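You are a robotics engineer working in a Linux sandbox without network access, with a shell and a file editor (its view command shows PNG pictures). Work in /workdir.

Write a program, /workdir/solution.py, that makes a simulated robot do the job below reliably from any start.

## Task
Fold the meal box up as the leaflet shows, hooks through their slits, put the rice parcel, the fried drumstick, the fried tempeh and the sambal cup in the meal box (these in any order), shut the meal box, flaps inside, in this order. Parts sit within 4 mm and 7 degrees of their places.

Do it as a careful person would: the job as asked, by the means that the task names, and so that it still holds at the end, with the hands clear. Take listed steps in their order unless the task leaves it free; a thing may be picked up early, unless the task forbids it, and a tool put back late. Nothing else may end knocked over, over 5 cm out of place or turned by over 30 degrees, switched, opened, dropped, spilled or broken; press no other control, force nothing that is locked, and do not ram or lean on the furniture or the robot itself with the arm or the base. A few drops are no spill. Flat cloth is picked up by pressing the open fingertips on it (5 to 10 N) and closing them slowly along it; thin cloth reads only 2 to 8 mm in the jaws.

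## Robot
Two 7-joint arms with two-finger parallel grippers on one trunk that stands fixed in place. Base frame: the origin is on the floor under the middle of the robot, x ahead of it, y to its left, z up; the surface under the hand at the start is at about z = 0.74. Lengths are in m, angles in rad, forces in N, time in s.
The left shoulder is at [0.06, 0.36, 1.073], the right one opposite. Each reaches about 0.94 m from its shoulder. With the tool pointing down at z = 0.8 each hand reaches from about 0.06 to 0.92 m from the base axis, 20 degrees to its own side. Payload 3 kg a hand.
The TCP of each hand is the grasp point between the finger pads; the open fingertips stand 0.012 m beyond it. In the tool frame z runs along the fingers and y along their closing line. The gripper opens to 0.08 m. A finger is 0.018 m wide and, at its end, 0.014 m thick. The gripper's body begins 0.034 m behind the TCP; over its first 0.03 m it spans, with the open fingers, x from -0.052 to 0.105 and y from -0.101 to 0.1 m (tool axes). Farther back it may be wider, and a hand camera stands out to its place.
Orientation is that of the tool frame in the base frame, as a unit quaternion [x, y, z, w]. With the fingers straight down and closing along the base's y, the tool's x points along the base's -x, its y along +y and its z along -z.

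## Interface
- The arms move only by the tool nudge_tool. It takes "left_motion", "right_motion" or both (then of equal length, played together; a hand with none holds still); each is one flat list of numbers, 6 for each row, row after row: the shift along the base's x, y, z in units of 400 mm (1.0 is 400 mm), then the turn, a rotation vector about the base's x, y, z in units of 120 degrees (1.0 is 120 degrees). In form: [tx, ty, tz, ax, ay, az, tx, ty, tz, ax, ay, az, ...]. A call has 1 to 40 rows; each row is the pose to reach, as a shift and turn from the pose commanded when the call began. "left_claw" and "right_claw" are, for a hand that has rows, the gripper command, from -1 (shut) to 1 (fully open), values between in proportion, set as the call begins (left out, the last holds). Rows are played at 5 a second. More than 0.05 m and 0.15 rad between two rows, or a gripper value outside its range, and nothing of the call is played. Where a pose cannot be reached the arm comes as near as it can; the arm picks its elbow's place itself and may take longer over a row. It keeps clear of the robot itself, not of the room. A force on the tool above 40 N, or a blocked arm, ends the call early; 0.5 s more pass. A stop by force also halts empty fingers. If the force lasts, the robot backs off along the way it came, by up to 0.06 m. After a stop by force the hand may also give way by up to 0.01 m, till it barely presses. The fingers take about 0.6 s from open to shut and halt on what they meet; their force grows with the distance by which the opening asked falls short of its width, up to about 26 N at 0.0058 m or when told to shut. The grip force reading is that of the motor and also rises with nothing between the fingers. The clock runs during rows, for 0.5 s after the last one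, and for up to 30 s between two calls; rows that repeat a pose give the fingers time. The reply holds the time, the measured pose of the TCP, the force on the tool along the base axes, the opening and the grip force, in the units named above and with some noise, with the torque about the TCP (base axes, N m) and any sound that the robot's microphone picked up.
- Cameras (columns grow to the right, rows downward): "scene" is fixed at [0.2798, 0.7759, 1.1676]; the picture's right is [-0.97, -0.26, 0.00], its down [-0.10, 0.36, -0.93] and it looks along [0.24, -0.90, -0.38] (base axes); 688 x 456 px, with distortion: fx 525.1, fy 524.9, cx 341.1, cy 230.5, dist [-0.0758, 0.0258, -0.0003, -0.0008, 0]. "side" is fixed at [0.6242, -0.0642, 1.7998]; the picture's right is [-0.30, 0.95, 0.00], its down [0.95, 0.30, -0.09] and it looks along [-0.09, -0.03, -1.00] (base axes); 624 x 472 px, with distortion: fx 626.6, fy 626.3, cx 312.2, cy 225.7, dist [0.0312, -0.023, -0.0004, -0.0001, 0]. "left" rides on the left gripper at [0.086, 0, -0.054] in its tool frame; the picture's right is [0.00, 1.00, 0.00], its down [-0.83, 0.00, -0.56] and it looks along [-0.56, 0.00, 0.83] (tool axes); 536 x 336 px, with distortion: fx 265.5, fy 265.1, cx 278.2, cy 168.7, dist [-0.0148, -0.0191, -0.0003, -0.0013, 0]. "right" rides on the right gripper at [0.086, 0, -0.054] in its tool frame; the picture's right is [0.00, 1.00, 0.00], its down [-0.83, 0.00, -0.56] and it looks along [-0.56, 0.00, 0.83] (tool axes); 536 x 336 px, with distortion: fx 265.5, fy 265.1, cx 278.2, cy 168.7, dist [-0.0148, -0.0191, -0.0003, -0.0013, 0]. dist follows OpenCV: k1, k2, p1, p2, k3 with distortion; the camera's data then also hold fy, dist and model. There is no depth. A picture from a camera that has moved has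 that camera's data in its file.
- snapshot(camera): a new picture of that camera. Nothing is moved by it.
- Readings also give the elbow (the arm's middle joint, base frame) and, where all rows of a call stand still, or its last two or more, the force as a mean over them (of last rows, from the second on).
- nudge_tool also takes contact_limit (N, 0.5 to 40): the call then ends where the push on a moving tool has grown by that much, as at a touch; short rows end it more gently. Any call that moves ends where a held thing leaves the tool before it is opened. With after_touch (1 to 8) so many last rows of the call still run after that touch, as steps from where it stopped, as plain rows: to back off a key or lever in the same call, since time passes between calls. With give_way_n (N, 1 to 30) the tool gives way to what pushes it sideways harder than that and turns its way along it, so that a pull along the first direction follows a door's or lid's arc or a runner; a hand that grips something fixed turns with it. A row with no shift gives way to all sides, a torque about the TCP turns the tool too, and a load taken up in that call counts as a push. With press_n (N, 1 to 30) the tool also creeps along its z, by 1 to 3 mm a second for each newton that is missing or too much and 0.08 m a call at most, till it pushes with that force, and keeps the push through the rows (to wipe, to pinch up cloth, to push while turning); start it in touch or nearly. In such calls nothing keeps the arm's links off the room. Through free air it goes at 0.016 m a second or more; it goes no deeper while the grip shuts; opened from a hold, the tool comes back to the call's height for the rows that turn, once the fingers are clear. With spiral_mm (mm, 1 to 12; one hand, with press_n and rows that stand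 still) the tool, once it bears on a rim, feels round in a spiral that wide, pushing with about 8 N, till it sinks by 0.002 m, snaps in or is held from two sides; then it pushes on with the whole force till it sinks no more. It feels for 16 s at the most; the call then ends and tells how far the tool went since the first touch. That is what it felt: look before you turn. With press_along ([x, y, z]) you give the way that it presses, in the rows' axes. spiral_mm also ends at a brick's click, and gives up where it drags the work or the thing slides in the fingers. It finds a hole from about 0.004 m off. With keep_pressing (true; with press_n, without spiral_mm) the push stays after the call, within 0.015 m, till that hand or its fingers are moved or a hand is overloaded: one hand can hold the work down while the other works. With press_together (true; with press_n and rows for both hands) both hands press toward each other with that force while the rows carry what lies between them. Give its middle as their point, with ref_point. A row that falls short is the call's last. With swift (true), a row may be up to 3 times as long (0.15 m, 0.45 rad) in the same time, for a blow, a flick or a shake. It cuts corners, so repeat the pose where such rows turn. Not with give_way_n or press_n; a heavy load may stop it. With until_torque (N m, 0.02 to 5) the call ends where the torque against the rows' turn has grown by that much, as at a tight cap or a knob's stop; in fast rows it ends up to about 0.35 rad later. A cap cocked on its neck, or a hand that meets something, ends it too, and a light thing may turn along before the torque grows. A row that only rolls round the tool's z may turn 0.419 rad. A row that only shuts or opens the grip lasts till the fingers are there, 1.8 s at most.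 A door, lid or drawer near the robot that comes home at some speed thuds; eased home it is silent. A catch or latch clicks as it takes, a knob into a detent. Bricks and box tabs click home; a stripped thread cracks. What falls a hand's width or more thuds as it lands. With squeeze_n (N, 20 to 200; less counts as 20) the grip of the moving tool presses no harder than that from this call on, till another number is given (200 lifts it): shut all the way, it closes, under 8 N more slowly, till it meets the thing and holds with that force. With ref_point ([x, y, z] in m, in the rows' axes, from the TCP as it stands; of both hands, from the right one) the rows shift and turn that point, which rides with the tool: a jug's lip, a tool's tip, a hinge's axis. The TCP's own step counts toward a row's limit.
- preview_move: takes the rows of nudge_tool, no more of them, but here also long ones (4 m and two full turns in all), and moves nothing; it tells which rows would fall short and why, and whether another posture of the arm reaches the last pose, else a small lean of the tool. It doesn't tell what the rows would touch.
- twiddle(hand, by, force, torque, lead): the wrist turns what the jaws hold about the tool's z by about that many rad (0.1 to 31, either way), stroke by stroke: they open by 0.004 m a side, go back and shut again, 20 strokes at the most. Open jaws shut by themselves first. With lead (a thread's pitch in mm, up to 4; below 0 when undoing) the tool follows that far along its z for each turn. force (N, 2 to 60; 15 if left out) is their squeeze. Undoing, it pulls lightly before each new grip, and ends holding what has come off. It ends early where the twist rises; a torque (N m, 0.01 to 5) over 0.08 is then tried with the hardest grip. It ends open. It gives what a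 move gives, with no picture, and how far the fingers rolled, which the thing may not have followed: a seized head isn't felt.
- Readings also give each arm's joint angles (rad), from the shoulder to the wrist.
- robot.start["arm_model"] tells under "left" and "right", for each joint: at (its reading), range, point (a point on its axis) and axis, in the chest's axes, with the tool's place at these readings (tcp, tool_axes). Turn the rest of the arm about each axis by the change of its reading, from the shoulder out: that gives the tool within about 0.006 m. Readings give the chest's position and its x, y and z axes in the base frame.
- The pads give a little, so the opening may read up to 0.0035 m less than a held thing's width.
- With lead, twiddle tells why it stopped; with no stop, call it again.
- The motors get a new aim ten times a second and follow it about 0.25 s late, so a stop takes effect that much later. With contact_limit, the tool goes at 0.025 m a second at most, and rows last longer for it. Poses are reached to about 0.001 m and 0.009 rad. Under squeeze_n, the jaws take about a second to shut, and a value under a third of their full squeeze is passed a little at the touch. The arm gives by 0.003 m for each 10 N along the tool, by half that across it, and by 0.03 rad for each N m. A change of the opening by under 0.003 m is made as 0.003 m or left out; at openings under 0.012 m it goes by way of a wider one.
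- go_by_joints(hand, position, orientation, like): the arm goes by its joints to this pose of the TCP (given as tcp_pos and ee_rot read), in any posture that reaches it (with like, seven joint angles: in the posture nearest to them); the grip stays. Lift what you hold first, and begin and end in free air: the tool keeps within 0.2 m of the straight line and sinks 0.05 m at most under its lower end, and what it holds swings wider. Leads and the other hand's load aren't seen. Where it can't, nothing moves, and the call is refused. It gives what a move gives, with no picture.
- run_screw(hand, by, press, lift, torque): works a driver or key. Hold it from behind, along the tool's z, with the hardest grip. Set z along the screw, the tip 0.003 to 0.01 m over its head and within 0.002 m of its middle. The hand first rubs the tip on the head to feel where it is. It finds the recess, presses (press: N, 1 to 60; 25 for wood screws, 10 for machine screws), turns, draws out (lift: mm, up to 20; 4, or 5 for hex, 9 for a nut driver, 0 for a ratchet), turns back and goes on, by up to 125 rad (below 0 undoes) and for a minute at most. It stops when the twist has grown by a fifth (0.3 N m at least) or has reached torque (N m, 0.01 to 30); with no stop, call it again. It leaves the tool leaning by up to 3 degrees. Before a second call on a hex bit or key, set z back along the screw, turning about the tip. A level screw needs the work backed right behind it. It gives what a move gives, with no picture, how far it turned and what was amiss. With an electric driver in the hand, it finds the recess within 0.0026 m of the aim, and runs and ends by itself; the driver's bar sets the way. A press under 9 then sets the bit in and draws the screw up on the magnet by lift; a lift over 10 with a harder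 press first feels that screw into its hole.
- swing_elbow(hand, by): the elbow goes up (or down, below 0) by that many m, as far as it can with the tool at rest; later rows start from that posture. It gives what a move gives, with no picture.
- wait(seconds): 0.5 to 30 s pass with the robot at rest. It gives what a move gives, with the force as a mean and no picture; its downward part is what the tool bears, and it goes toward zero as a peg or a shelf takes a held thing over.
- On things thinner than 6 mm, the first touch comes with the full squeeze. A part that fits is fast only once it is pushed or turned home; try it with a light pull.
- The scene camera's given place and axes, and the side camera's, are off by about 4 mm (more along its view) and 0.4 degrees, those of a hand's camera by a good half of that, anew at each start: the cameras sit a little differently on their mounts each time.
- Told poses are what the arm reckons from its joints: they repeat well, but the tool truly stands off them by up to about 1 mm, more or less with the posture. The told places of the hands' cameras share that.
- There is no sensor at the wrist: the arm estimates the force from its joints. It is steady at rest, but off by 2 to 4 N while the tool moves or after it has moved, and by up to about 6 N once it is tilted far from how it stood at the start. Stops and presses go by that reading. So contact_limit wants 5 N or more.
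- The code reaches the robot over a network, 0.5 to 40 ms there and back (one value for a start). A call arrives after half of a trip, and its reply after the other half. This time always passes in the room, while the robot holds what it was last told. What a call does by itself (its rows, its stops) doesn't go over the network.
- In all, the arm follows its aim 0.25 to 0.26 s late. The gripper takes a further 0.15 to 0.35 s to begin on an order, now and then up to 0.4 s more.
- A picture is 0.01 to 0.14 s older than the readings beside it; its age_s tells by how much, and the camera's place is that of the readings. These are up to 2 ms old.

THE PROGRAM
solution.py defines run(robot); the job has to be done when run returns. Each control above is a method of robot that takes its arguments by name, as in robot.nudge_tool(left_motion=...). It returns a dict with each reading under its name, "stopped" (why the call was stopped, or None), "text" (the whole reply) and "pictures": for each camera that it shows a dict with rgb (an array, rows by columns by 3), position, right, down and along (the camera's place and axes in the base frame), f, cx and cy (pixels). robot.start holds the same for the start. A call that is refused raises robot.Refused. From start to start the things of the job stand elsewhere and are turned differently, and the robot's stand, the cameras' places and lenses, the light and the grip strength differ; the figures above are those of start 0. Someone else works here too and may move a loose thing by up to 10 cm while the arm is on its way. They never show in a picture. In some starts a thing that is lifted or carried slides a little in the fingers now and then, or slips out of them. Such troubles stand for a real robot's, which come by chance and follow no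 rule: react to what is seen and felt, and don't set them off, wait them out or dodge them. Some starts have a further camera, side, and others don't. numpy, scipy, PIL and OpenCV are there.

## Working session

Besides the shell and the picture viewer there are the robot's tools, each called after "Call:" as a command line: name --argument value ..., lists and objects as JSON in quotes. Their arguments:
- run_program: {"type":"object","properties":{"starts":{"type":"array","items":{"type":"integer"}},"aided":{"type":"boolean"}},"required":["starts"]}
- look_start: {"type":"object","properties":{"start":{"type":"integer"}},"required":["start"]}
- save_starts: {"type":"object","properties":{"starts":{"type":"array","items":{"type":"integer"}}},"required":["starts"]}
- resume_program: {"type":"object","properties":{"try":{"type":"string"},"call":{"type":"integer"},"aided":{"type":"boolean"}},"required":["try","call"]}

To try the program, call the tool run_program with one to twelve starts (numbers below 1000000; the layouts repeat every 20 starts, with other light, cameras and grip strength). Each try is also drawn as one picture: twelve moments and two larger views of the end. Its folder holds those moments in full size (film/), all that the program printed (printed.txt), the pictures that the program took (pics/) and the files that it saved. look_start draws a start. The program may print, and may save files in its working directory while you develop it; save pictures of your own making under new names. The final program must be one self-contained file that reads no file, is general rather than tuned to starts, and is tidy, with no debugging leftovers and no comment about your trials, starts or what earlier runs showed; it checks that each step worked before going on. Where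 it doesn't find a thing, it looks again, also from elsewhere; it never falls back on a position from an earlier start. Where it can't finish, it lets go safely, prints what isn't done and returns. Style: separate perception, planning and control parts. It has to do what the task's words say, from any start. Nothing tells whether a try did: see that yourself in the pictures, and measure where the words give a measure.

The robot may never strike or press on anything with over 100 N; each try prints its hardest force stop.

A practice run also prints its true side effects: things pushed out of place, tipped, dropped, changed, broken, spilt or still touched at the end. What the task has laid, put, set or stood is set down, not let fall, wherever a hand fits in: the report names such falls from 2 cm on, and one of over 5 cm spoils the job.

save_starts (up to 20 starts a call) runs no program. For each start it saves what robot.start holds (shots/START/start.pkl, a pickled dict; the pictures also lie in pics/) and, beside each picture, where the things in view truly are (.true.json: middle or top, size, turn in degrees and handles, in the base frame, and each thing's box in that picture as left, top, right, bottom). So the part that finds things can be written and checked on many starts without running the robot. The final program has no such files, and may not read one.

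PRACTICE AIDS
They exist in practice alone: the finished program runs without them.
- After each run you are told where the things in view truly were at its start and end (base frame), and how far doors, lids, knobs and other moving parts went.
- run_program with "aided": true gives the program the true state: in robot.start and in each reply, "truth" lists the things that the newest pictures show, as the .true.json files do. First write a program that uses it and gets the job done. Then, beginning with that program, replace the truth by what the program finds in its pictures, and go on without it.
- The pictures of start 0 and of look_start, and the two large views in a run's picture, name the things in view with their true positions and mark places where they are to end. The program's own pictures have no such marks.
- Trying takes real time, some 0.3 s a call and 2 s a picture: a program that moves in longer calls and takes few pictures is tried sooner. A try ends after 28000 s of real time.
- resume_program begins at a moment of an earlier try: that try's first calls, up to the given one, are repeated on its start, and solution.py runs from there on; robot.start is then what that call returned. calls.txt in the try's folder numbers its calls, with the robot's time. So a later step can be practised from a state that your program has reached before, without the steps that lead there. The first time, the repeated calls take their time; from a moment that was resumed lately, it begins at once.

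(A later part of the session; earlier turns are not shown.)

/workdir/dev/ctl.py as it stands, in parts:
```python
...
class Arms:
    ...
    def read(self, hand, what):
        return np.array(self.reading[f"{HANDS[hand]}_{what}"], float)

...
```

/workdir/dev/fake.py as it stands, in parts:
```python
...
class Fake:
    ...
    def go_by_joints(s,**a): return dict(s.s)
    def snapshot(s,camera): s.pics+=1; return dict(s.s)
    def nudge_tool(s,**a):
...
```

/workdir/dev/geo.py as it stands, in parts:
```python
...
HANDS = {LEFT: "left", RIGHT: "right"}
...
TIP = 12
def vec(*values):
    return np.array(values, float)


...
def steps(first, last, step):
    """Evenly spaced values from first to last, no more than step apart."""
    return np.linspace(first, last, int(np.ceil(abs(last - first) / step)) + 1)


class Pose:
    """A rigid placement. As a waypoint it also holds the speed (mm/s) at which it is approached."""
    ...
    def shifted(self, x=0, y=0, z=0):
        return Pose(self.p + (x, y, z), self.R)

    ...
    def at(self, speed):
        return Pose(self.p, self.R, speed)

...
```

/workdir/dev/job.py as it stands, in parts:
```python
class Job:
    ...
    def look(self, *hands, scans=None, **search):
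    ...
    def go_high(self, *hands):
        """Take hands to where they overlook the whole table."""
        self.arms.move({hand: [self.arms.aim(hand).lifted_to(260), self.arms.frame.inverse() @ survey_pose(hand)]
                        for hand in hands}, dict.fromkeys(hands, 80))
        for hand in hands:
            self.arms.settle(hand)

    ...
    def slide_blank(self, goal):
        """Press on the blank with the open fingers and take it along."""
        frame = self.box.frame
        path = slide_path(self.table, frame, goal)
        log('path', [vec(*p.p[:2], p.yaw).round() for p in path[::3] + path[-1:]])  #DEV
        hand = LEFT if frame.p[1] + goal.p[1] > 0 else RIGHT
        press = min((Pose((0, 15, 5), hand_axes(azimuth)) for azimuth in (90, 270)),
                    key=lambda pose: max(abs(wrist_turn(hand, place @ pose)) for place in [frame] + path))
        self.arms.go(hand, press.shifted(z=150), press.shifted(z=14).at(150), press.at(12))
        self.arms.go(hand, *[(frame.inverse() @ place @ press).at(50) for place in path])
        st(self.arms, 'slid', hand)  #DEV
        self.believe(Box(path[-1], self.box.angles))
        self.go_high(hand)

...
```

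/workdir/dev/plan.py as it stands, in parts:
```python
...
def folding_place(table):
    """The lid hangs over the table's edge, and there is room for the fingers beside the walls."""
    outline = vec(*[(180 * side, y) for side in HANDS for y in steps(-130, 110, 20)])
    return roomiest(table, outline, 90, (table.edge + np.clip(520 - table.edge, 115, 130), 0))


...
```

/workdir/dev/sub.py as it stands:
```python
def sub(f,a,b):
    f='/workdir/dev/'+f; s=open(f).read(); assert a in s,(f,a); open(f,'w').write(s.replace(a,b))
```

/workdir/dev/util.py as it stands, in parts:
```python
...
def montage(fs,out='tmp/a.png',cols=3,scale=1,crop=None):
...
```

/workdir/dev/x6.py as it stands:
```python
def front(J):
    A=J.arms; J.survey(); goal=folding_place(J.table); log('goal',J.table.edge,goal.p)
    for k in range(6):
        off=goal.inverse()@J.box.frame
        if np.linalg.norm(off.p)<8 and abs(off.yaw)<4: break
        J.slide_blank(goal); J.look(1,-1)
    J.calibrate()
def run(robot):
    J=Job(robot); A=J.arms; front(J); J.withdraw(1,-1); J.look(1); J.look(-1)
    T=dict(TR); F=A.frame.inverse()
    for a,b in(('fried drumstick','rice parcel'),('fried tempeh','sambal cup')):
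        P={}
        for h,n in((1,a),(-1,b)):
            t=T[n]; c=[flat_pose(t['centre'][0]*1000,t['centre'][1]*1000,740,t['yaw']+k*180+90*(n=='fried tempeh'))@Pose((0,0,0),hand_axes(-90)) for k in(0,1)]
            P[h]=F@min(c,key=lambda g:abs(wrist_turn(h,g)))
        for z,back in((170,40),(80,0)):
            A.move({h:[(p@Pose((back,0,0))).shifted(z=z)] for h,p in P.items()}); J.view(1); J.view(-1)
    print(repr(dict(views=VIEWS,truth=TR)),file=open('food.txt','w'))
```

Call:
run_program --starts '[2,4,9,11,12,16]' --aided true

```text
start 2: the program crashed; ended at 3 s after 3 calls; force stops 0; side effects: none; picture: runs/040_start2/film.png
truly, at the start (base frame, m): meal box middle [0.573, -0.093, 0.741], turned -97.0 degrees; rice parcel middle [0.581, -0.472, 0.76], turned 44.0 degrees; meal box inside top [0.573, -0.093, 0.741], turned -97.0 degrees; fried drumstick middle [0.711, 0.249, 0.759], turned 64.0 degrees; fried tempeh middle [0.797, 0.216, 0.753], turned 50.0 degrees; sambal cup middle [0.652, -0.536, 0.757], turned 48.0 degrees; meal box back right hook middle [0.632, -0.237, 0.741], turned to 0.0 degrees (shut 90.0, open 0.0); meal box right wall middle [0.558, -0.21, 0.741], turned to 0.0 degrees (shut 90.0, open 0.0); meal box back right corner tab middle [0.644, -0.212, 0.741], turned to 0.0 degrees (shut 90.0, open 0.0); pink tray middle [0.611, -0.499, 0.746], turned 48.0 degrees; meal box front right hook middle [0.481, -0.218, 0.741], turned to 0.0 degrees (shut 90.0, open 0.0); meal box left wall middle [0.588, 0.023, 0.741], turned to 0.0 degrees (shut 90.0, open 0.0); meal box front left hook middle [0.515, 0.051, 0.741], turned to 0.0 degrees (shut 90.0, open 0.0); meal box back left hook middle [0.666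, 0.031, 0.741], turned to 0.0 degrees (shut 90.0, open 0.0); meal box front left corner tab middle [0.503, 0.026, 0.741], turned to 0.0 degrees (shut 90.0, open 0.0); meal box front right corner tab middle [0.475, -0.19, 0.741], turned to 0.0 degrees (shut 90.0, open 0.0)
truly, at the end (base frame, m): meal box middle [0.573, -0.093, 0.741], turned -97.0 degrees; rice parcel middle [0.581, -0.472, 0.76], turned 44.0 degrees; meal box inside top [0.573, -0.093, 0.741], turned -97.0 degrees; fried drumstick middle [0.711, 0.249, 0.759], turned 64.0 degrees; fried tempeh middle [0.797, 0.216, 0.753], turned 50.0 degrees; sambal cup middle [0.652, -0.536, 0.757], turned 48.0 degrees; meal box front right hook middle [0.481, -0.218, 0.741], turned to 0.0 degrees (shut 90.0, open 0.0)
truly, parts that move: meal box back right hook turns from 90 (shut) to 0 (open) degrees: 0 at the start, 0 to 0 on the way, 0 at the end; meal box right wall turns from 90 (shut) to 0 (open) degrees: 0 at the start, 0 to 0 on the way, 0 at the end; meal box back right corner tab turns from 90 (shut) to 0 (open) degrees: 0 at the start, 0 to 0 on the way, 0 at the end; meal box front right hook turns from 90 (shut) to 0 (open) degrees: 0 at the start, 0 to 0 on the way, 0 at the end; meal box left wall turns from 90 (shut) to 0 (open) degrees: 0 at the start, 0 to 0 on the way, 0 at the end; meal box front left hook turns from 90 (shut) to 0 (open) degrees: 0 at the start, 0 to 0 on the way, 0 at the end; meal box back left hook turns from 90 (shut) to 0 (open) degrees: 0 at the start, 0 to 0 on the way, 0 at the end; meal box front left corner tab turns from 90 (shut) to 0 (open) degrees: 0 at the start, 0 to 0 on the way, 0 at the end
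Traceback (most recent call last):
  File "solution.py", line 1147, in run
    J=Job(robot); A=J.arms; front(J); J.withdraw(1,-1); J.look(1); J.look(-1)
                            ~~~~~^^^
  File "solution.py", line 1140, in front
    A=J.arms; J.survey(); goal=folding_place(J.table); log('goal',J.table.edge,goal.p)
              ~~~~~~~~^^
  File "solution.py", line 783, in survey
    self.table = Table(self.look(*HANDS, reach=320, swing=180))
                       ~~~~~~~~~^^^^^^^^^^^^^^^^^^^^^^^^^^^^^^
  File "solution.py", line 766, in look
    views = [self.view(hand) for hand in hands]
             ~~~~~~~~~^^^^^^
  File "solution.py", line 759, in view
    trace_view(self, hand, reply, parts)  #DEV
    ~~~~~~~~~~^^^^^^^^^^^^^^^^^^^^^^^^^^
  File "solution.py", line 1119, in trace_view
    VIEWS.append(dict(hand=hand,t=reply['time'],pos=list(map(float,p['position'])),arms={h:(pz(J.arms.measured(h)),J.arms.gap(h)) for h in HANDS}))
                                  ~~~~~^^^^^^^^
KeyError: 'time'

start 4: the program crashed; ended at 3 s after 3 calls; force stops 0; side effects: none; picture: runs/040_start4/film.png
truly, at the start (base frame, m): meal box middle [0.52, 0.014, 0.741], turned -58.0 degrees; rice parcel middle [0.53, -0.273, 0.76], turned -97.0 degrees; meal box inside top [0.52, 0.014, 0.741], turned -58.0 degrees; fried drumstick middle [0.525, 0.302, 0.759], turned -111.0 degrees; fried tempeh middle [0.437, 0.327, 0.753], turned -125.0 degrees; sambal cup middle [0.435, -0.268, 0.757], turned -93.0 degrees; yellow tray middle [0.496, 0.3, 0.746], turned -119.0 degrees; meal box left lid wing middle [0.615, 0.187, 0.741], turned to 0.0 degrees (shut 90.0, open 0.0); meal box back left hook middle [0.512, 0.169, 0.741], turned to 0.0 degrees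 (shut 90.0, open 0.0); meal box back left corner tab middle [0.534, 0.152, 0.741], turned to 0.0 degrees (shut 90.0, open 0.0); meal box front right corner tab middle [0.506, -0.124, 0.741], turned to 0.0 degrees (shut 90.0, open 0.0); meal box front right hook middle [0.528, -0.141, 0.741], turned to 0.0 degrees (shut 90.0, open 0.0); pink tray middle [0.49, -0.271, 0.746], turned -93.0 degrees; meal box tuck flap middle [0.726, 0.145, 0.741], turned to 0.0 degrees (shut 90.0, open 0.0); meal box lid middle [0.666, 0.107, 0.741], turned to -0.0 degrees (shut 90.0, open 0.0); meal box right wall middle [0.583, -0.085, 0.741], turned to 0.0 degrees (shut 90.0, open 0.0)
truly, at the end (base frame, m): meal box middle [0.52, 0.014, 0.741], turned -58.0 degrees; rice parcel middle [0.53, -0.273, 0.76], turned -97.0 degrees; meal box inside top [0.52, 0.014, 0.741], turned -58.0 degrees; fried drumstick middle [0.525, 0.302, 0.759], turned -111.0 degrees; fried tempeh middle [0.437, 0.327, 0.753], turned -125.0 degrees; sambal cup middle [0.435, -0.268, 0.757], turned -93.0 degrees; yellow tray middle [0.496, 0.3, 0.746], turned -119.0 degrees; pink tray middle [0.49, -0.271, 0.746], turned -93.0 degrees
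truly, parts that move: meal box left lid wing turns from 90 (shut) to 0 (open) degrees: 0 at the start, 0 to 0 on the way, 0 at the end; meal box back left hook turns from 90 (shut) to 0 (open) degrees: 0 at the start, 0 to 0 on the way, 0 at the end; meal box back left corner tab turns from 90 (shut) to 0 (open) degrees: 0 at the start, 0 to 0 on the way, 0 at the end; meal box front right corner tab turns from 90 (shut) to 0 (open) degrees: 0 at the start, 0 to 0 on the way, 0 at the end; meal box front right hook turns from 90 (shut) to 0 (open) degrees: 0 at the start, 0 to 0 on the way, 0 at the end; meal box tuck flap turns from 90 (shut) to 0 (open) degrees: 0 at the start, 0 to 0 on the way, 0 at the end; meal box lid turns from 90 (shut) to 0 (open) degrees: -0 at the start, -0 to -0 on the way, -0 at the end; meal box right wall turns from 90 (shut) to 0 (open) degrees: 0 at the start, 0 to 0 on the way, 0 at the end
Traceback (most recent call last):
  File "solution.py", line 1147, in run
    J=Job(robot); A=J.arms; front(J); J.withdraw(1,-1); J.look(1); J.look(-1)
                            ~~~~~^^^
  File "solution.py", line 1140, in front
    A=J.arms; J.survey(); goal=folding_place(J.table); log('goal',J.table.edge,goal.p)
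              ~~~~~~~~^^
  File "solution.py", line 783, in survey
    self.table = Table(self.look(*HANDS, reach=320, swing=180))
                       ~~~~~~~~~^^^^^^^^^^^^^^^^^^^^^^^^^^^^^^
  File "solution.py", line 766, in look
    views = [self.view(hand) for hand in hands]
             ~~~~~~~~~^^^^^^
  File "solution.py", line 759, in view
    trace_view(self, hand, reply, parts)  #DEV
    ~~~~~~~~~~^^^^^^^^^^^^^^^^^^^^^^^^^^
  File "solution.py", line 1119, in trace_view
    VIEWS.append(dict(hand=hand,t=reply['time'],pos=list(map(float,p['position'])),arms={h:(pz(J.arms.measured(h)),J.arms.gap(h)) for h in HANDS}))
                                  ~~~~~^^^^^^^^
KeyError: 'time'

start 9: the program crashed; ended at 4 s after 3 calls; force stops 0; side effects: none; picture: runs/040_start9/film.png
truly, at the start (base frame, m): meal box middle [0.482, -0.117, 0.741], turned 46.0 degrees; rice parcel middle [0.585, -0.518, 0.76], turned -169.0 degrees; meal box inside top [0.482, -0.117, 0.741], turned 46.0 degrees; fried drumstick middle [0.442, 0.351, 0.759], turned 15.0 degrees; fried tempeh middle [0.473, 0.265, 0.753], turned 1.0 degrees; sambal cup middle [0.56, -0.427, 0.757], turned -165.0 degrees; meal box front left corner tab middle [0.467, -0.254, 0.741], turned to 0.0 degrees (shut 90.0, open 0.0); pink tray middle [0.575, -0.48, 0.746], turned -165.0 degrees; meal box front wall middle [0.544, -0.177, 0.741], turned to -0.0 degrees (shut 90.0, open 0.0); meal box back right hook middle [0.522, 0.033, 0.741], turned to 0.0 degrees (shut 90.0, open 0.0); meal box back right corner tab middle [0.497, 0.021, 0.741], turned to 0.0 degrees (shut 90.0, open 0.0); meal box right wall middle [0.564, -0.033, 0.741], turned to 0.0 degrees (shut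 90.0, open 0.0); leaflet middle [0.763, -0.118, 0.873], turned -86.0 degrees; meal box left wall middle [0.4, -0.201, 0.741], turned to 0.0 degrees (shut 90.0, open 0.0); meal box front right hook middle [0.631, -0.074, 0.741], turned to 0.0 degrees (shut 90.0, open 0.0); meal box right lid wing middle [0.425, 0.072, 0.741], turned to 0.0 degrees (shut 90.0, open 0.0)
truly, at the end (base frame, m): meal box middle [0.482, -0.117, 0.741], turned 46.0 degrees; rice parcel middle [0.585, -0.518, 0.76], turned -169.0 degrees; meal box inside top [0.482, -0.117, 0.741], turned 46.0 degrees; fried drumstick middle [0.442, 0.351, 0.759], turned 15.0 degrees; fried tempeh middle [0.473, 0.265, 0.753], turned 1.0 degrees; sambal cup middle [0.56, -0.427, 0.757], turned -165.0 degrees; meal box front left hook middle [0.442, -0.267, 0.741], turned to 0.0 degrees (shut 90.0, open 0.0); yellow tray middle [0.46, 0.329, 0.746], turned 7.0 degrees; meal box left wall middle [0.4, -0.201, 0.741], turned to 0.0 degrees (shut 90.0, open 0.0); meal box front left corner tab middle [0.467, -0.254, 0.741], turned to 0.0 degrees (shut 90.0, open 0.0); meal box back left hook middle [0.333, -0.16, 0.741], turned to 0.0 degrees (shut 90.0, open 0.0)
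truly, parts that move: meal box front left corner tab turns from 90 (shut) to 0 (open) degrees: 0 at the start, 0 to 0 on the way, 0 at the end; meal box front wall turns from 90 (shut) to 0 (open) degrees: -0 at the start, -0 to -0 on the way, -0 at the end; meal box back right hook turns from 90 (shut) to 0 (open) degrees: 0 at the start, 0 to 0 on the way, 0 at the end; meal box back right corner tab turns from 90 (shut) to 0 (open) degrees: 0 at the start, 0 to 0 on the way, 0 at the end; meal box right wall turns from 90 (shut) to 0 (open) degrees: 0 at the start, 0 to 0 on the way, 0 at the end; meal box left wall turns from 90 (shut) to 0 (open) degrees: 0 at the start, 0 to 0 on the way, 0 at the end; meal box front right hook turns from 90 (shut) to 0 (open) degrees: 0 at the start, 0 to 0 on the way, 0 at the end; meal box right lid wing turns from 90 (shut) to 0 (open) degrees: 0 at the start, 0 to 0 on the way, 0 at the end
Traceback (most recent call last):
  File "solution.py", line 1147, in run
    J=Job(robot); A=J.arms; front(J); J.withdraw(1,-1); J.look(1); J.look(-1)
                            ~~~~~^^^
  File "solution.py", line 1140, in front
    A=J.arms; J.survey(); goal=folding_place(J.table); log('goal',J.table.edge,goal.p)
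              ~~~~~~~~^^
  File "solution.py", line 783, in survey
    self.table = Table(self.look(*HANDS, reach=320, swing=180))
                       ~~~~~~~~~^^^^^^^^^^^^^^^^^^^^^^^^^^^^^^
  File "solution.py", line 766, in look
    views = [self.view(hand) for hand in hands]
             ~~~~~~~~~^^^^^^
  File "solution.py", line 759, in view
    trace_view(self, hand, reply, parts)  #DEV
    ~~~~~~~~~~^^^^^^^^^^^^^^^^^^^^^^^^^^
  File "solution.py", line 1119, in trace_view
    VIEWS.append(dict(hand=hand,t=reply['time'],pos=list(map(float,p['position'])),arms={h:(pz(J.arms.measured(h)),J.arms.gap(h)) for h in HANDS}))
                                  ~~~~~^^^^^^^^
KeyError: 'time'

start 11: the program crashed; ended at 4 s after 3 calls; force stops 0; side effects: none; picture: runs/040_start11/film.png
truly, at the start (base frame, m): meal box middle [0.545, -0.189, 0.741], turned -41.0 degrees; rice parcel middle [0.455, -0.44, 0.76], turned 71.0 degrees; meal box inside top [0.545, -0.189, 0.741], turned -41.0 degrees; fried drumstick middle [0.539, 0.202, 0.759], turned -50.0 degrees; fried tempeh middle [0.473, 0.138, 0.753], turned -64.0 degrees; sambal cup middle [0.547, -0.464, 0.757], turned 75.0 degrees; pink tray middle [0.494, -0.45, 0.746], turned 75.0 degrees; meal box left lid wing middle [0.587, 0.004, 0.741], turned to 0.0 degrees (shut 90.0, open 0.0); meal box back left corner tab middle [0.52, -0.053, 0.741], turned to 0.0 degrees (shut 90.0, open 0.0); meal box back left hook middle [0.494, -0.042, 0.741], turned to 0.0 degrees (shut 90.0, open 0.0); meal box lid middle [0.659, -0.059, 0.741], turned to -0.0 degrees (shut 90.0, open 0.0); meal box front right corner tab middle [0.57, -0.325, 0.741], turned to 0.0 degrees (shut 90.0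, open 0.0); meal box tuck flap middle [0.706, -0.006, 0.741], turned to 0.0 degrees (shut 90.0, open 0.0); meal box back wall middle [0.603, -0.123, 0.741], turned to -0.0 degrees (shut 90.0, open 0.0); meal box front right hook middle [0.596, -0.335, 0.741], turned to 0.0 degrees (shut 90.0, open 0.0); yellow tray middle [0.526, 0.176, 0.746], turned -58.0 degrees
truly, at the end (base frame, m): meal box middle [0.545, -0.189, 0.741], turned -41.0 degrees; rice parcel middle [0.455, -0.44, 0.76], turned 71.0 degrees; meal box inside top [0.545, -0.189, 0.741], turned -41.0 degrees; fried drumstick middle [0.539, 0.202, 0.759], turned -50.0 degrees; fried tempeh middle [0.473, 0.138, 0.753], turned -64.0 degrees; sambal cup middle [0.547, -0.464, 0.757], turned 75.0 degrees; meal box front left corner tab middle [0.407, -0.181, 0.741], turned to 0.0 degrees (shut 90.0, open 0.0); meal box front wall middle [0.488, -0.254, 0.741], turned to -0.0 degrees (shut 90.0, open 0.0); meal box front left hook middle [0.393, -0.157, 0.741], turned to 0.0 degrees (shut 90.0, open 0.0)
truly, parts that move: meal box left lid wing turns from 90 (shut) to 0 (open) degrees: 0 at the start, 0 to 0 on the way, 0 at the end; meal box back left corner tab turns from 90 (shut) to 0 (open) degrees: 0 at the start, 0 to 0 on the way, 0 at the end; meal box back left hook turns from 90 (shut) to 0 (open) degrees: 0 at the start, 0 to 0 on the way, 0 at the end; meal box lid turns from 90 (shut) to 0 (open) degrees: -0 at the start, -0 to -0 on the way, -0 at the end; meal box front right corner tab turns from 90 (shut) to 0 (open) degrees: 0 at the start, 0 to 0 on the way, 0 at the end; meal box tuck flap turns from 90 (shut) to 0 (open) degrees: 0 at the start, 0 to 0 on the way, 0 at the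 end; meal box back wall turns from 90 (shut) to 0 (open) degrees: -0 at the start, -0 to -0 on the way, -0 at the end; meal box front right hook turns from 90 (shut) to 0 (open) degrees: 0 at the start, 0 to 0 on the way, 0 at the end
Traceback (most recent call last):
  File "solution.py", line 1147, in run
    J=Job(robot); A=J.arms; front(J); J.withdraw(1,-1); J.look(1); J.look(-1)
                            ~~~~~^^^
  File "solution.py", line 1140, in front
    A=J.arms; J.survey(); goal=folding_place(J.table); log('goal',J.table.edge,goal.p)
              ~~~~~~~~^^
  File "solution.py", line 783, in survey
    self.table = Table(self.look(*HANDS, reach=320, swing=180))
                       ~~~~~~~~~^^^^^^^^^^^^^^^^^^^^^^^^^^^^^^
  File "solution.py", line 766, in look
    views = [self.view(hand) for hand in hands]
             ~~~~~~~~~^^^^^^
  File "solution.py", line 759, in view
    trace_view(self, hand, reply, parts)  #DEV
    ~~~~~~~~~~^^^^^^^^^^^^^^^^^^^^^^^^^^
  File "solution.py", line 1119, in trace_view
    VIEWS.append(dict(hand=hand,t=reply['time'],pos=list(map(float,p['position'])),arms={h:(pz(J.arms.measured(h)),J.arms.gap(h)) for h in HANDS}))
                                  ~~~~~^^^^^^^^
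KeyError: 'time'

start 12: the program crashed; ended at 3 s after 3 calls; force stops 0; side effects: none; picture: runs/040_start12/film.png
truly, at the start (base frame, m): meal box middle [0.687, 0.057, 0.741], turned 103.0 degrees; rice parcel middle [0.524, -0.214, 0.76], turned 4.0 degrees; meal box inside top [0.687, 0.057, 0.741], turned 103.0 degrees; fried drumstick middle [0.688, 0.405, 0.759], turned -34.0 degrees; fried tempeh middle [0.643, 0.325, 0.753], turned -48.0 degrees; sambal cup middle [0.537, -0.308, 0.757], turned 8.0 degrees; meal box left lid wing middle [0.539, -0.074, 0.741], turned to 0.0 degrees (shut 90.0, open 0.0); meal box back left hook middle [0.642, -0.092, 0.741], turned to 0.0 degrees (shut 90.0, open 0.0); meal box back left corner tab middle [0.627, -0.068, 0.741], turned to 0.0 degrees (shut 90.0, open 0.0); pink tray middle [0.53, -0.254, 0.746], turned 8.0 degrees; meal box lid middle [0.518, 0.019, 0.741], turned to -0.0 degrees (shut 90.0, open 0.0); meal box left wall middle [0.712, -0.057, 0.741], turned to 0.0 degrees (shut 90.0, open 0.0); meal box tuck flap middle [0.449, 0.003, 0.741], turned to 0.0 degrees (shut 90.0, open 0.0); meal box back wall middle [0.602, 0.038, 0.741], turned to -0.0 degrees (shut 90.0, open 0.0); yellow tray middle [0.683, 0.377, 0.746], turned -42.0 degrees; meal box back right hook middle [0.583, 0.172, 0.741], turned to 0.0 degrees (shut 90.0, open 0.0)
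truly, at the end (base frame, m): meal box middle [0.687, 0.057, 0.741], turned 103.0 degrees; rice parcel middle [0.524, -0.214, 0.76], turned 4.0 degrees; meal box inside top [0.687, 0.057, 0.741], turned 103.0 degrees; fried drumstick middle [0.688, 0.405, 0.759], turned -34.0 degrees; fried tempeh middle [0.643, 0.325, 0.753], turned -48.0 degrees; sambal cup middle [0.537, -0.308, 0.757], turned 8.0 degrees
truly, parts that move: meal box left lid wing turns from 90 (shut) to 0 (open) degrees: 0 at the start, 0 to 0 on the way, 0 at the end; meal box back left hook turns from 90 (shut) to 0 (open) degrees: 0 at the start, 0 to 0 on the way, 0 at the end; meal box back left corner tab turns from 90 (shut) to 0 (open) degrees: 0 at the start, 0 to 0 on the way, 0 at the end; meal box lid turns from 90 (shut) to 0 (open) degrees: -0 at the start, -0 to -0 on the way, -0 at the end; meal box left wall turns from 90 (shut) to 0 (open) degrees: 0 at the start, 0 to 0 on the way, 0 at the end; meal box tuck flap turns from 90 (shut) to 0 (open) degrees: 0 at the start, 0 to 0 on the way, 0 at the end; meal box back wall turns from 90 (shut) to 0 (open) degrees: -0 at the start, -0 to -0 on the way, -0 at the end; meal box back right hook turns from 90 (shut) to 0 (open) degrees: 0 at the start, 0 to 0 on the way, 0 at the end
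Traceback (most recent call last):
  File "solution.py", line 1147, in run
    J=Job(robot); A=J.arms; front(J); J.withdraw(1,-1); J.look(1); J.look(-1)
                            ~~~~~^^^
  File "solution.py", line 1140, in front
    A=J.arms; J.survey(); goal=folding_place(J.table); log('goal',J.table.edge,goal.p)
              ~~~~~~~~^^
  File "solution.py", line 783, in survey
    self.table = Table(self.look(*HANDS, reach=320, swing=180))
                       ~~~~~~~~~^^^^^^^^^^^^^^^^^^^^^^^^^^^^^^
  File "solution.py", line 766, in look
    views = [self.view(hand) for hand in hands]
             ~~~~~~~~~^^^^^^
  File "solution.py", line 759, in view
    trace_view(self, hand, reply, parts)  #DEV
    ~~~~~~~~~~^^^^^^^^^^^^^^^^^^^^^^^^^^
  File "solution.py", line 1119, in trace_view
    VIEWS.append(dict(hand=hand,t=reply['time'],pos=list(map(float,p['position'])),arms={h:(pz(J.arms.measured(h)),J.arms.gap(h)) for h in HANDS}))
                                  ~~~~~^^^^^^^^
KeyError: 'time'

start 16: the program crashed; ended at 3 s after 3 calls; force stops 0; side effects: none; picture: runs/040_start16/film.png
truly, at the start (base frame, m): meal box middle [0.519, -0.145, 0.741], turned 163.0 degrees; rice parcel middle [0.68, -0.445, 0.76], turned -94.0 degrees; meal box inside top [0.519, -0.145, 0.742], turned 163.0 degrees; fried drumstick middle [0.57, 0.191, 0.759], turned 127.0 degrees; fried tempeh middle [0.639, 0.252, 0.753], turned 113.0 degrees; sambal cup middle [0.585, -0.445, 0.758], turned -90.0 degrees; meal box left lid wing middle [0.561, -0.338, 0.741], turned to -0.0 degrees (shut 90.0, open 0.0); meal box back left corner tab middle [0.599, -0.258, 0.741], turned to 0.0 degrees (shut 90.0, open 0.0); meal box back left hook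 middle [0.627, -0.257, 0.741], turned to 0.0 degrees (shut 90.0, open 0.0); pink tray middle [0.64, -0.445, 0.747], turned -90.0 degrees; meal box lid middle [0.47, -0.311, 0.741], turned to -0.0 degrees (shut 90.0, open 0.0); meal box back wall middle [0.494, -0.229, 0.741], turned to -0.0 degrees (shut 90.0, open 0.0); meal box tuck flap middle [0.45, -0.379, 0.741], turned to 0.0 degrees (shut 90.0, open 0.0); meal box left wall middle [0.632, -0.179, 0.741], turned to 0.0 degrees (shut 90.0, open 0.0); meal box front right hook middle [0.411, -0.034, 0.741], turned to 0.0 degrees (shut 90.0, open 0.0); meal box front right corner tab middle [0.439, -0.032, 0.741], turned to -0.0 degrees (shut 90.0, open 0.0)
truly, at the end (base frame, m): meal box middle [0.519, -0.145, 0.741], turned 163.0 degrees; rice parcel middle [0.68, -0.445, 0.76], turned -94.0 degrees; meal box inside top [0.519, -0.145, 0.742], turned 163.0 degrees; fried drumstick middle [0.57, 0.191, 0.759], turned 127.0 degrees; fried tempeh middle [0.639, 0.252, 0.753], turned 113.0 degrees; sambal cup middle [0.585, -0.445, 0.758], turned -90.0 degrees; meal box right lid wing middle [0.378, -0.284, 0.741], turned to 0.0 degrees (shut 90.0, open 0.0); meal box lid middle [0.47, -0.311, 0.741], turned to -0.0 degrees (shut 90.0, open 0.0); meal box back right corner tab middle [0.39, -0.196, 0.741], turned to 0.0 degrees (shut 90.0, open 0.0); meal box tuck flap middle [0.45, -0.379, 0.741], turned to 0.0 degrees (shut 90.0, open 0.0); meal box back right hook middle [0.368, -0.18, 0.741], turned to 0.0 degrees (shut 90.0, open 0.0)
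truly, parts that move: meal box left lid wing turns from 90 (shut) to 0 (open) degrees: -0 at the start, -0 to -0 on the way, -0 at the end; meal box back left corner tab turns from 90 (shut) to 0 (open) degrees: 0 at the start, 0 to 0 on the way, 0 at the end; meal box back left hook turns from 90 (shut) to 0 (open) degrees: 0 at the start, 0 to 0 on the way, 0 at the end; meal box lid turns from 90 (shut) to 0 (open) degrees: -0 at the start, -0 to -0 on the way, -0 at the end; meal box back wall turns from 90 (shut) to 0 (open) degrees: -0 at the start, -0 to -0 on the way, -0 at the end; meal box tuck flap turns from 90 (shut) to 0 (open) degrees: 0 at the start, 0 to 0 on the way, 0 at the end; meal box left wall turns from 90 (shut) to 0 (open) degrees: 0 at the start, 0 to 0 on the way, 0 at the end; meal box front right hook turns from 90 (shut) to 0 (open) degrees: 0 at the start, 0 to 0 on the way, 0 at the end
Traceback (most recent call last):
  File "solution.py", line 1147, in run
    J=Job(robot); A=J.arms; front(J); J.withdraw(1,-1); J.look(1); J.look(-1)
                            ~~~~~^^^
  File "solution.py", line 1140, in front
    A=J.arms; J.survey(); goal=folding_place(J.table); log('goal',J.table.edge,goal.p)
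              ~~~~~~~~^^
  File "solution.py", line 783, in survey
    self.table = Table(self.look(*HANDS, reach=320, swing=180))
                       ~~~~~~~~~^^^^^^^^^^^^^^^^^^^^^^^^^^^^^^
  File "solution.py", line 766, in look
    views = [self.view(hand) for hand in hands]
             ~~~~~~~~~^^^^^^
  File "solution.py", line 759, in view
    trace_view(self, hand, reply, parts)  #DEV
    ~~~~~~~~~~^^^^^^^^^^^^^^^^^^^^^^^^^^
  File "solution.py", line 1119, in trace_view
    VIEWS.append(dict(hand=hand,t=reply['time'],pos=list(map(float,p['position'])),arms={h:(pz(J.arms.measured(h)),J.arms.gap(h)) for h in HANDS}))
                                  ~~~~~^^^^^^^^
KeyError: 'time'
```

```bash
cd /workdir && dev/L 6 | cut -c1-190
```

```text
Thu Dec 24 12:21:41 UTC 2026
== /workdir/runs/040_start11
== /workdir/runs/040_start12
== /workdir/runs/040_start16
== /workdir/runs/040_start2
== /workdir/runs/040_start4
== /workdir/runs/040_start9
```

```bash
cd /workdir && python3 - <<'EOF'
exec(open('/workdir/dev/sub.py').read())
sub('dbg.py',"t=reply['time']","t=J.arms.reading['time']")
sub('fake.py',"s.pics+=1; return dict(s.s)","s.pics+=1; return dict(pictures={camera:s.s['pictures'][camera]},truth=s.s['truth'],text='')")
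EOF
python3 dev/mk.py geo.py see.py plan.py ctl.py job.py dbg.py x6.py && python3 dev/fake.py 10
```

```text
UNDEFINED RESUME in restore
calls 17 pics 20 time 60.0
```

Call:
run_program --starts '[11]' --aided true

```text
start 11: the program crashed; ended at 17 s after 6 calls; force stops 1, the hardest at 40 N; side effects: meal box is still touched; picture: runs/041_start11/film.png
truly, at the start (base frame, m): meal box middle [0.545, -0.189, 0.741], turned -41.0 degrees; rice parcel middle [0.455, -0.44, 0.76], turned 71.0 degrees; meal box inside top [0.545, -0.189, 0.741], turned -41.0 degrees; fried drumstick middle [0.539, 0.202, 0.759], turned -50.0 degrees; fried tempeh middle [0.473, 0.138, 0.753], turned -64.0 degrees; sambal cup middle [0.547, -0.464, 0.757], turned 75.0 degrees; pink tray middle [0.494, -0.45, 0.746], turned 75.0 degrees; meal box left lid wing middle [0.587, 0.004, 0.741], turned to 0.0 degrees (shut 90.0, open 0.0); meal box back left corner tab middle [0.52, -0.053, 0.741], turned to 0.0 degrees (shut 90.0, open 0.0); meal box back left hook middle [0.494, -0.042, 0.741], turned to 0.0 degrees (shut 90.0, open 0.0); meal box lid middle [0.659, -0.059, 0.741], turned to -0.0 degrees (shut 90.0, open 0.0); meal box front right corner tab middle [0.57, -0.325, 0.741], turned to 0.0 degrees (shut 90.0, open 0.0); meal box tuck flap middle [0.706, -0.006, 0.741], turned to 0.0 degrees (shut 90.0, open 0.0); meal box back wall middle [0.603, -0.123, 0.741], turned to -0.0 degrees (shut 90.0, open 0.0); meal box front right hook middle [0.596, -0.335, 0.741], turned to 0.0 degrees (shut 90.0, open 0.0); yellow tray middle [0.526, 0.176, 0.746], turned -58.0 degrees
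truly, at the end (base frame, m): meal box middle [0.482, -0.181, 0.741], turned -41.0 degrees; meal box inside top [0.482, -0.181, 0.741], turned -41.0 degrees; fried drumstick middle [0.539, 0.202, 0.759], turned -50.0 degrees; fried tempeh middle [0.473, 0.138, 0.753], turned -64.0 degrees; meal box back wall middle [0.54, -0.116, 0.741], turned to 0.0 degrees (shut 90.0, open 0.0); meal box front wall middle [0.425, -0.246, 0.741], turned to 1.1 degrees (shut 90.0, open 0.0); meal box left wall middle [0.394, -0.104, 0.741], turned to 1.2 degrees (shut 90.0, open 0.0); meal box right wall middle [0.57, -0.259, 0.741], turned to 0.9 degrees (shut 90.0, open 0.0); meal box back left corner tab middle [0.457, -0.045, 0.741], turned to 0.6 degrees (shut 90.0, open 0.0); meal box back right corner tab middle [0.62, -0.189, 0.741], turned to 0.5 degrees (shut 90.0, open 0.0); meal box front left corner tab middle [0.344, -0.173, 0.741], turned to 0.6 degrees (shut 90.0, open 0.0); meal box back left hook middle [0.431, -0.035, 0.741], turned to -0.0 degrees (shut 90.0, open 0.0); meal box front right corner tab middle [0.507, -0.317, 0.741], turned to 0.4 degrees (shut 90.0, open 0.0); meal box back right hook middle [0.634, -0.213, 0.741], turned to -0.0 degrees (shut 90.0, open 0.0); meal box front left hook middle [0.33, -0.149, 0.742], turned to -0.0 degrees (shut 90.0, open 0.0); meal box lid middle [0.597, -0.051, 0.741], turned to -0.0 degrees (shut 90.0, open 0.0)
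truly, parts that move: meal box left lid wing turns from 90 (shut) to 0 (open) degrees: 0 at the start, 0 to 0 on the way, 0 at the end; meal box back left corner tab turns from 90 (shut) to 0 (open) degrees: 0 at the start, 0 to 0.6 on the way, 0.6 at the end; meal box back left hook turns from 90 (shut) to 0 (open) degrees: 0 at the start, 0 to 0 on the way, -0 at the end; meal box lid turns from 90 (shut) to 0 (open) degrees: -0 at the start, -0 to -0 on the way, -0 at the end; meal box front right corner tab turns from 90 (shut) to 0 (open) degrees: 0 at the start, 0 to 0.4 on the way, 0.4 at the end; meal box tuck flap turns from 90 (shut) to 0 (open) degrees: 0 at the start, 0 to 0 on the way, 0 at the end; meal box back wall turns from 90 (shut) to 0 (open) degrees: -0 at the start, -0 to 0.1 on the way, 0 at the end; meal box front right hook turns from 90 (shut) to 0 (open) degrees: 0 at the start, 0 to 0 on the way, 0 at the end
Traceback (most recent call last):
  File "solution.py", line 1147, in run
    J=Job(robot); A=J.arms; front(J); J.withdraw(1,-1); J.look(1); J.look(-1)
                            ~~~~~^^^
  File "solution.py", line 1144, in front
    J.slide_blank(goal); J.look(1,-1)
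    ~~~~~~~~~~~~~^^^^^^
  File "solution.py", line 794, in slide_blank
    self.arms.go(hand, *[(frame.inverse() @ place @ press).at(50) for place in path])
    ~~~~~~~~~~~~^^^^^^^^^^^^^^^^^^^^^^^^^^^^^^^^^^^^^^^^^^^^^^^^^^^^^^^^^^^^^^^^^^^^^
  File "solution.py", line 679, in go
    self.move({hand: way}, {} if gap is None else {hand: gap}, **options)
    ~~~~~~~~~^^^^^^^^^^^^^^^^^^^^^^^^^^^^^^^^^^^^^^^^^^^^^^^^^^^^^^^^^^^^
  File "solution.py", line 697, in move
    raise Setback(f"a move was {stop}")
<run_path>.Setback: a move was stopped in row 10 (right hand): the force on the tool passed its limit at 40 N (the readings are from after the stop); the commanded pose is now the measured one
```

```bash
cd /workdir && dev/L 1 | cut -c1-190
```

```text
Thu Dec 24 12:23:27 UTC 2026
== /workdir/runs/041_start11
LOOK2 3.8 lr [ 546.9 -193. ] -41.6 a0.68 err[ 4.1 -1.8] -0.3 
edge [(320, 0.6), (340, 1.0), (342, 1.0)]
goal 342 [472. 115. 740.]
path [array([ 417., -175.,  -42.]), array([ 387., -190.,  -18.]), array([ 387., -170.,    5.]), array([392., -85.,  28.]), array([ 447., -100.,   51.]), array([ 447., -100.,   51.])]
   !! stopped in row 10 (right hand): the force on the tool passed its limit at 40 N (the readings are from after the stop); the commanded pose is now the m
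```

```bash
cd /workdir && cat runs/041_start11/joints.txt | tail -3; ls runs/041_start11/film; grep -h -E "press|dragged|!!" runs/019_start1/log.txt runs/019_start10/log.txt | cut -c1-150; python3 - <<'EOF'
exec(open('/workdir/dev/util.py').read())
f=sorted(glob.glob('runs/041_start11/film/*.png')); p=sorted(glob.glob('runs/041_start11/pics/*.png'))
montage(f[-1:]+p[-2:],cols=3,scale=.8)
EOF
```

```text
3.8 [0.309, -0.871, -0.101, 2.581, -0.075, 1.424, 0.255] [-0.1171, 0.4249, 1.339] [-0.089, -0.876, 0.187, 2.574, 0.145, 1.438, 0.012] [-0.1291, -0.3282, 1.3369]
14.1 [0.309, -0.866, -0.099, 2.578, -0.077, 1.428, 0.257] [-0.1159, 0.425, 1.34] [0.133, 0.572, 0.175, 2.243, -0.281, 0.34, -0.295] [0.2961, -0.314, 1.294]
16.6 [0.309, -0.866, -0.099, 2.578, -0.077, 1.428, 0.257] [-0.1159, 0.425, 1.34] [0.213, 0.475, 0.15, 2.456, -0.311, 0.216, -0.192] [0.269, -0.3019, 1.3168]
00_0s.png
01_0s.png
02_0s.png
03_14s.png
04_14s.png
05_14s.png
06_14s.png
07_14s.png
08_14s.png
09_17s.png
10_17s.png
11_17s.png
press 10.1 r[ 0.2 -0.8  8.5] F[-6.  6. 18.] | [ 1. -1.  1.] 0 t0 
   !! stopped in row 3 (right hand): the force on the tool passed its limit at 40 N (the readings are from after the
press 10.7 r[ 0.8 -0.1  8.4] F[-2.  5. 17.] | [0. 0. 1.] 0 t0 
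dragged 17.7 r[ 1.9 -3.9  8.5] F[-2. -7. 15.] | [ 63. 196.   1.] 29 t0 LW=0.9
```

View /workdir/tmp/a.png

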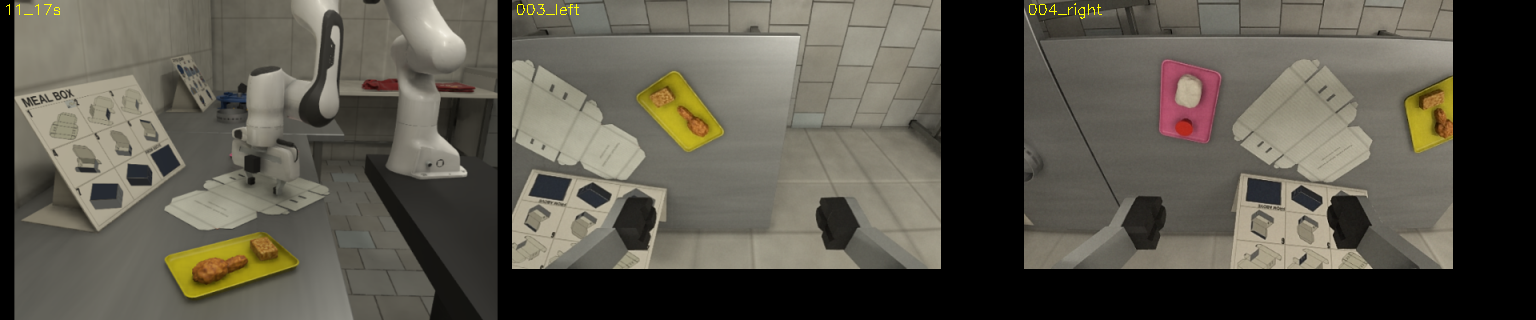

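```bash
cd /workdir && python3 - <<'EOF'
exec(open('/workdir/dev/sub.py').read())
sub('plan.py',"vec(*[(180 * side, y) for side in HANDS for y in steps(-130, 110, 20)])","vec(*[(x, y) for x in steps(-180, 180, 40) for y in steps(-130, 110, 20)])")
sub('job.py',"Pose((0, 15, 5), hand_axes","Pose((0, 15, TIP - 2), hand_axes")
sub('job.py',"press.shifted(z=14).at(150), press.at(12))","press.shifted(z=9).at(150), press.at(12))")
sub('x6.py',"        J.slide_blank(goal); J.look(1,-1)","""        try: J.slide_blank(goal)
        except Setback: J.go_high(1,-1)
        J.look(1,-1,swing=100)""")
EOF
python3 dev/mk.py geo.py see.py plan.py ctl.py job.py dbg.py x6.py && python3 dev/fake.py 10
```

```text
UNDEFINED RESUME in restore
calls 17 pics 20 time 59.6
```

Call:
run_program --starts '[11]' --aided true

```text
start 11: the program crashed; ended at 94 s after 39 calls; force stops 6, the hardest at 40 N; side effects: none; picture: runs/042_start11/film.png
truly, at the start (base frame, m): meal box middle [0.545, -0.189, 0.741], turned -41.0 degrees; rice parcel middle [0.455, -0.44, 0.76], turned 71.0 degrees; meal box inside top [0.545, -0.189, 0.741], turned -41.0 degrees; fried drumstick middle [0.539, 0.202, 0.759], turned -50.0 degrees; fried tempeh middle [0.473, 0.138, 0.753], turned -64.0 degrees; sambal cup middle [0.547, -0.464, 0.757], turned 75.0 degrees; pink tray middle [0.494, -0.45, 0.746], turned 75.0 degrees; meal box left lid wing middle [0.587, 0.004, 0.741], turned to 0.0 degrees (shut 90.0, open 0.0); meal box back left corner tab middle [0.52, -0.053, 0.741], turned to 0.0 degrees (shut 90.0, open 0.0); meal box back left hook middle [0.494, -0.042, 0.741], turned to 0.0 degrees (shut 90.0, open 0.0); meal box lid middle [0.659, -0.059, 0.741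], turned to -0.0 degrees (shut 90.0, open 0.0); meal box front right corner tab middle [0.57, -0.325, 0.741], turned to 0.0 degrees (shut 90.0, open 0.0); meal box tuck flap middle [0.706, -0.006, 0.741], turned to 0.0 degrees (shut 90.0, open 0.0); meal box back wall middle [0.603, -0.123, 0.741], turned to -0.0 degrees (shut 90.0, open 0.0); meal box front right hook middle [0.596, -0.335, 0.741], turned to 0.0 degrees (shut 90.0, open 0.0); yellow tray middle [0.526, 0.176, 0.746], turned -58.0 degrees
truly, at the end (base frame, m): meal box middle [0.455, -0.202, 0.741], turned -13.0 degrees; rice parcel middle [0.455, -0.44, 0.76], turned 71.0 degrees; meal box inside top [0.455, -0.202, 0.741], turned -13.0 degrees; fried drumstick middle [0.539, 0.202, 0.759], turned -50.0 degrees; fried tempeh middle [0.473, 0.138, 0.753], turned -64.0 degrees; sambal cup middle [0.547, -0.464, 0.757], turned 75.0 degrees; meal box left wall middle [0.341, -0.176, 0.741], turned to 1.0 degrees (shut 90.0, open 0.0); meal box front wall middle [0.436, -0.287, 0.741], turned to 0.5 degrees (shut 90.0, open 0.0); meal box front left corner tab middle [0.33, -0.262, 0.741], turned to 0.5 degrees (shut 90.0, open 0.0); meal box front left hook middle [0.307, -0.247, 0.741], turned to -0.0 degrees (shut 90.0, open 0.0); meal box back wall middle [0.475, -0.117, 0.741], turned to 0.0 degrees (shut 90.0, open 0.0); meal box back left corner tab middle [0.368, -0.095, 0.741], turned to 0.5 degrees (shut 90.0, open 0.0); meal box back left hook middle [0.34, -0.098, 0.741], turned to -0.0 degrees (shut 90.0, open 0.0); meal box right wall middle [0.57, -0.228, 0.741], turned to 0.8 degrees (shut 90.0, open 0.0); meal box front right corner tab middle [0.543, -0.309, 0.741], turned to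 0.3 degrees (shut 90.0, open 0.0); meal box back right corner tab middle [0.58, -0.143, 0.741], turned to 0.3 degrees (shut 90.0, open 0.0)
truly, parts that move: meal box left lid wing turns from 90 (shut) to 0 (open) degrees: 0 at the start, 0 to 0.1 on the way, 0.1 at the end; meal box back left corner tab turns from 90 (shut) to 0 (open) degrees: 0 at the start, 0 to 0.5 on the way, 0.5 at the end; meal box back left hook turns from 90 (shut) to 0 (open) degrees: 0 at the start, 0 to 0 on the way, -0 at the end; meal box lid turns from 90 (shut) to 0 (open) degrees: -0 at the start, -0 to -0 on the way, -0 at the end; meal box front right corner tab turns from 90 (shut) to 0 (open) degrees: 0 at the start, 0 to 0.4 on the way, 0.3 at the end; meal box tuck flap turns from 90 (shut) to 0 (open) degrees: 0 at the start, 0 to 0 on the way, 0 at the end; meal box back wall turns from 90 (shut) to 0 (open) degrees: -0 at the start, -0 to -0 on the way, 0 at the end; meal box front right hook turns from 90 (shut) to 0 (open) degrees: 0 at the start, 0 to 0 on the way, -0 at the end
Traceback (most recent call last):
  File "solution.py", line 1149, in run
    J=Job(robot); A=J.arms; front(J); J.withdraw(1,-1); J.look(1); J.look(-1)
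                            ~~~~~^^^
  File "solution.py", line 1147, in front
    J.calibrate()
    ~~~~~~~~~~~^^
  File "solution.py", line 804, in calibrate
    self.arms.go(hand, Pose((90 * cos(azimuth), 90 * sin(azimuth) + 20, 200), hand_axes(azimuth)))
    ~~~~~~~~~~~~^^^^^^^^^^^^^^^^^^^^^^^^^^^^^^^^^^^^^^^^^^^^^^^^^^^^^^^^^^^^^^^^^^^^^^^^^^^^^^^^^^
  File "solution.py", line 679, in go
    self.move({hand: way}, {} if gap is None else {hand: gap}, **options)
    ~~~~~~~~~^^^^^^^^^^^^^^^^^^^^^^^^^^^^^^^^^^^^^^^^^^^^^^^^^^^^^^^^^^^^
  File "solution.py", line 689, in move
    stop = self.play({hand: path[done:done + 40] for hand, path in paths.items()}, gaps or {}, options)
  File "solution.py", line 725, in play
    raise Setback("an arm fell short of its pose")
<run_path>.Setback: an arm fell short of its pose
```

```bash
cd /workdir && dev/L 1 | cut -c1-190
```

```text
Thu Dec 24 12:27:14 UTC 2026
== /workdir/runs/042_start11
LOOK2 3.8 lr [ 543.  -189.3] -42.1 a0.82 err[-1.3 -1.6] -0.8 
edge [(320, 0.66), (340, 1.0), (342, 1.0)]
goal 342 [ 462. -130.  740.]
path [array([ 417., -175.,  -42.]), array([ 452., -210.,  -19.]), array([ 457., -210.,    5.]), array([ 437., -140.,   28.]), array([ 462., -130.,   51.]), array([ 462., -130.,   51.])]
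   !! stopped in row 16 (right hand): the force on the tool passed its limit at 40 N (the readings are from after the stop); the commanded pose is now the m
LOOK4 20.3 lr [ 471.1 -186.3] -41.1 a0.89 err[ 0.8 -2.3] 0.2 
path [array([ 417., -180.,  -41.]), array([ 427., -205.,  -18.]), array([ 462., -210.,    5.]), array([ 442., -145.,   28.]), array([ 462., -130.,   51.]), array([ 462., -130.,   51.])]
   !! stopped in row 9 (right hand): the force on the tool passed its limit at 40 N (the readings are from after the stop); the commanded pose is now the me
LOOK6 32.1 lr [ 449.2 -187.7] -39.9 a0.89 err[ 1.1 -2.6] -0.1 
path [array([ 422., -180.,  -40.]), array([ 442., -210.,  -17.]), array([ 427., -205.,    6.]), array([ 447., -150.,   29.]), array([ 462., -130.,   52.]), array([ 462., -130.,   52.])]
   !! stopped in row 21 (right hand): the force on the tool passed its limit at 40 N (the readings are from after the stop); the commanded pose is now the m
settled [-0.62, -1.04, 0.53, 2.55, 0.45, 1.56, -0.33] -> [-0.243, -0.913, 0.291, 2.574, 0.236, 1.456, -0.087] 48.3 r[-0.1 -0.5 -0.1] F[-1. -0. -3.] l[ 0.2 -0.4  0.2] F[ 1. -0. -0.] | [ -9. -
LOOK8 48.3 lr [ 433.9 -196.4] -27.6 a0.88 err[ 2.3 -0.4] 0.5 
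path [array([ 447., -200.,  -28.]), array([ 437., -205.,   -4.]), array([ 412., -150.,   19.]), array([ 462., -130.,   43.]), array([ 462., -130.,   66.]), array([ 462., -130.,   66.])]
   !! stopped in row 11 (right hand): the force on the tool passed its limit at 40 N (the readings are from after the stop); the commanded pose is now the m
LOOK10 61.1 lr [ 443.5 -209.8] -23.0 a0.58 err[-4.1 -4.5] -1.8 
path [array([ 457., -210.,  -23.]), array([ 462., -210.,   -0.]), array([ 422., -150.,   22.]), array([ 462., -130.,   45.]), array([ 462., -130.,   67.]), array([ 462., -130.,   67.])]
   !! stopped in row 8 (right hand): the force on the tool passed its limit at 40 N (the readings are from after the stop); the commanded pose is now the me
settled [-0.68, -1.07, 0.56, 2.55, 0.49, 1.59, -0.38] -> [-0.236, -0.904, 0.29, 2.571, 0.23, 1.459, -0.084] 73.3 r[ 0.   0.2 -0.4] F[-0.  1. -1.] l[ 0.  -0.1  0. ] F[-0.  1. -0.] | [7. 6. 1.
LOOK12 73.3 lr [ 453.1 -208.5] -18.2 a0.89 err[ 1.5 -1.1] -0.1 
path [array([ 427., -205.,  -18.]), array([ 462., -210.,    5.]), array([ 442., -145.,   28.]), array([ 462., -130.,   51.]), array([ 462., -130.,   75.]), array([ 462., -130.,   75.])]
   !! stopped in row 12 (right hand): the force on the tool passed its limit at 40 N (the readings are from after the stop); the commanded pose is now the m
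LOOK14 86.5 lr [ 455.7 -203.8] -12.6 a0.89 err[ 1.1 -1.5] 0.2 
   !! left hand out of reach, approached as far as the arm can: row 12 (row 12: the arm would meet the other arm; short by 0.013 m and 0.175 rad)
SHORT [(1, array([-45. , -57.9, 200. ]), array([-44.2, -14.1, 199.4]), [1.045, 0.497, -0.03, 1.717, 0.021, 0.934, 1.241])]
```

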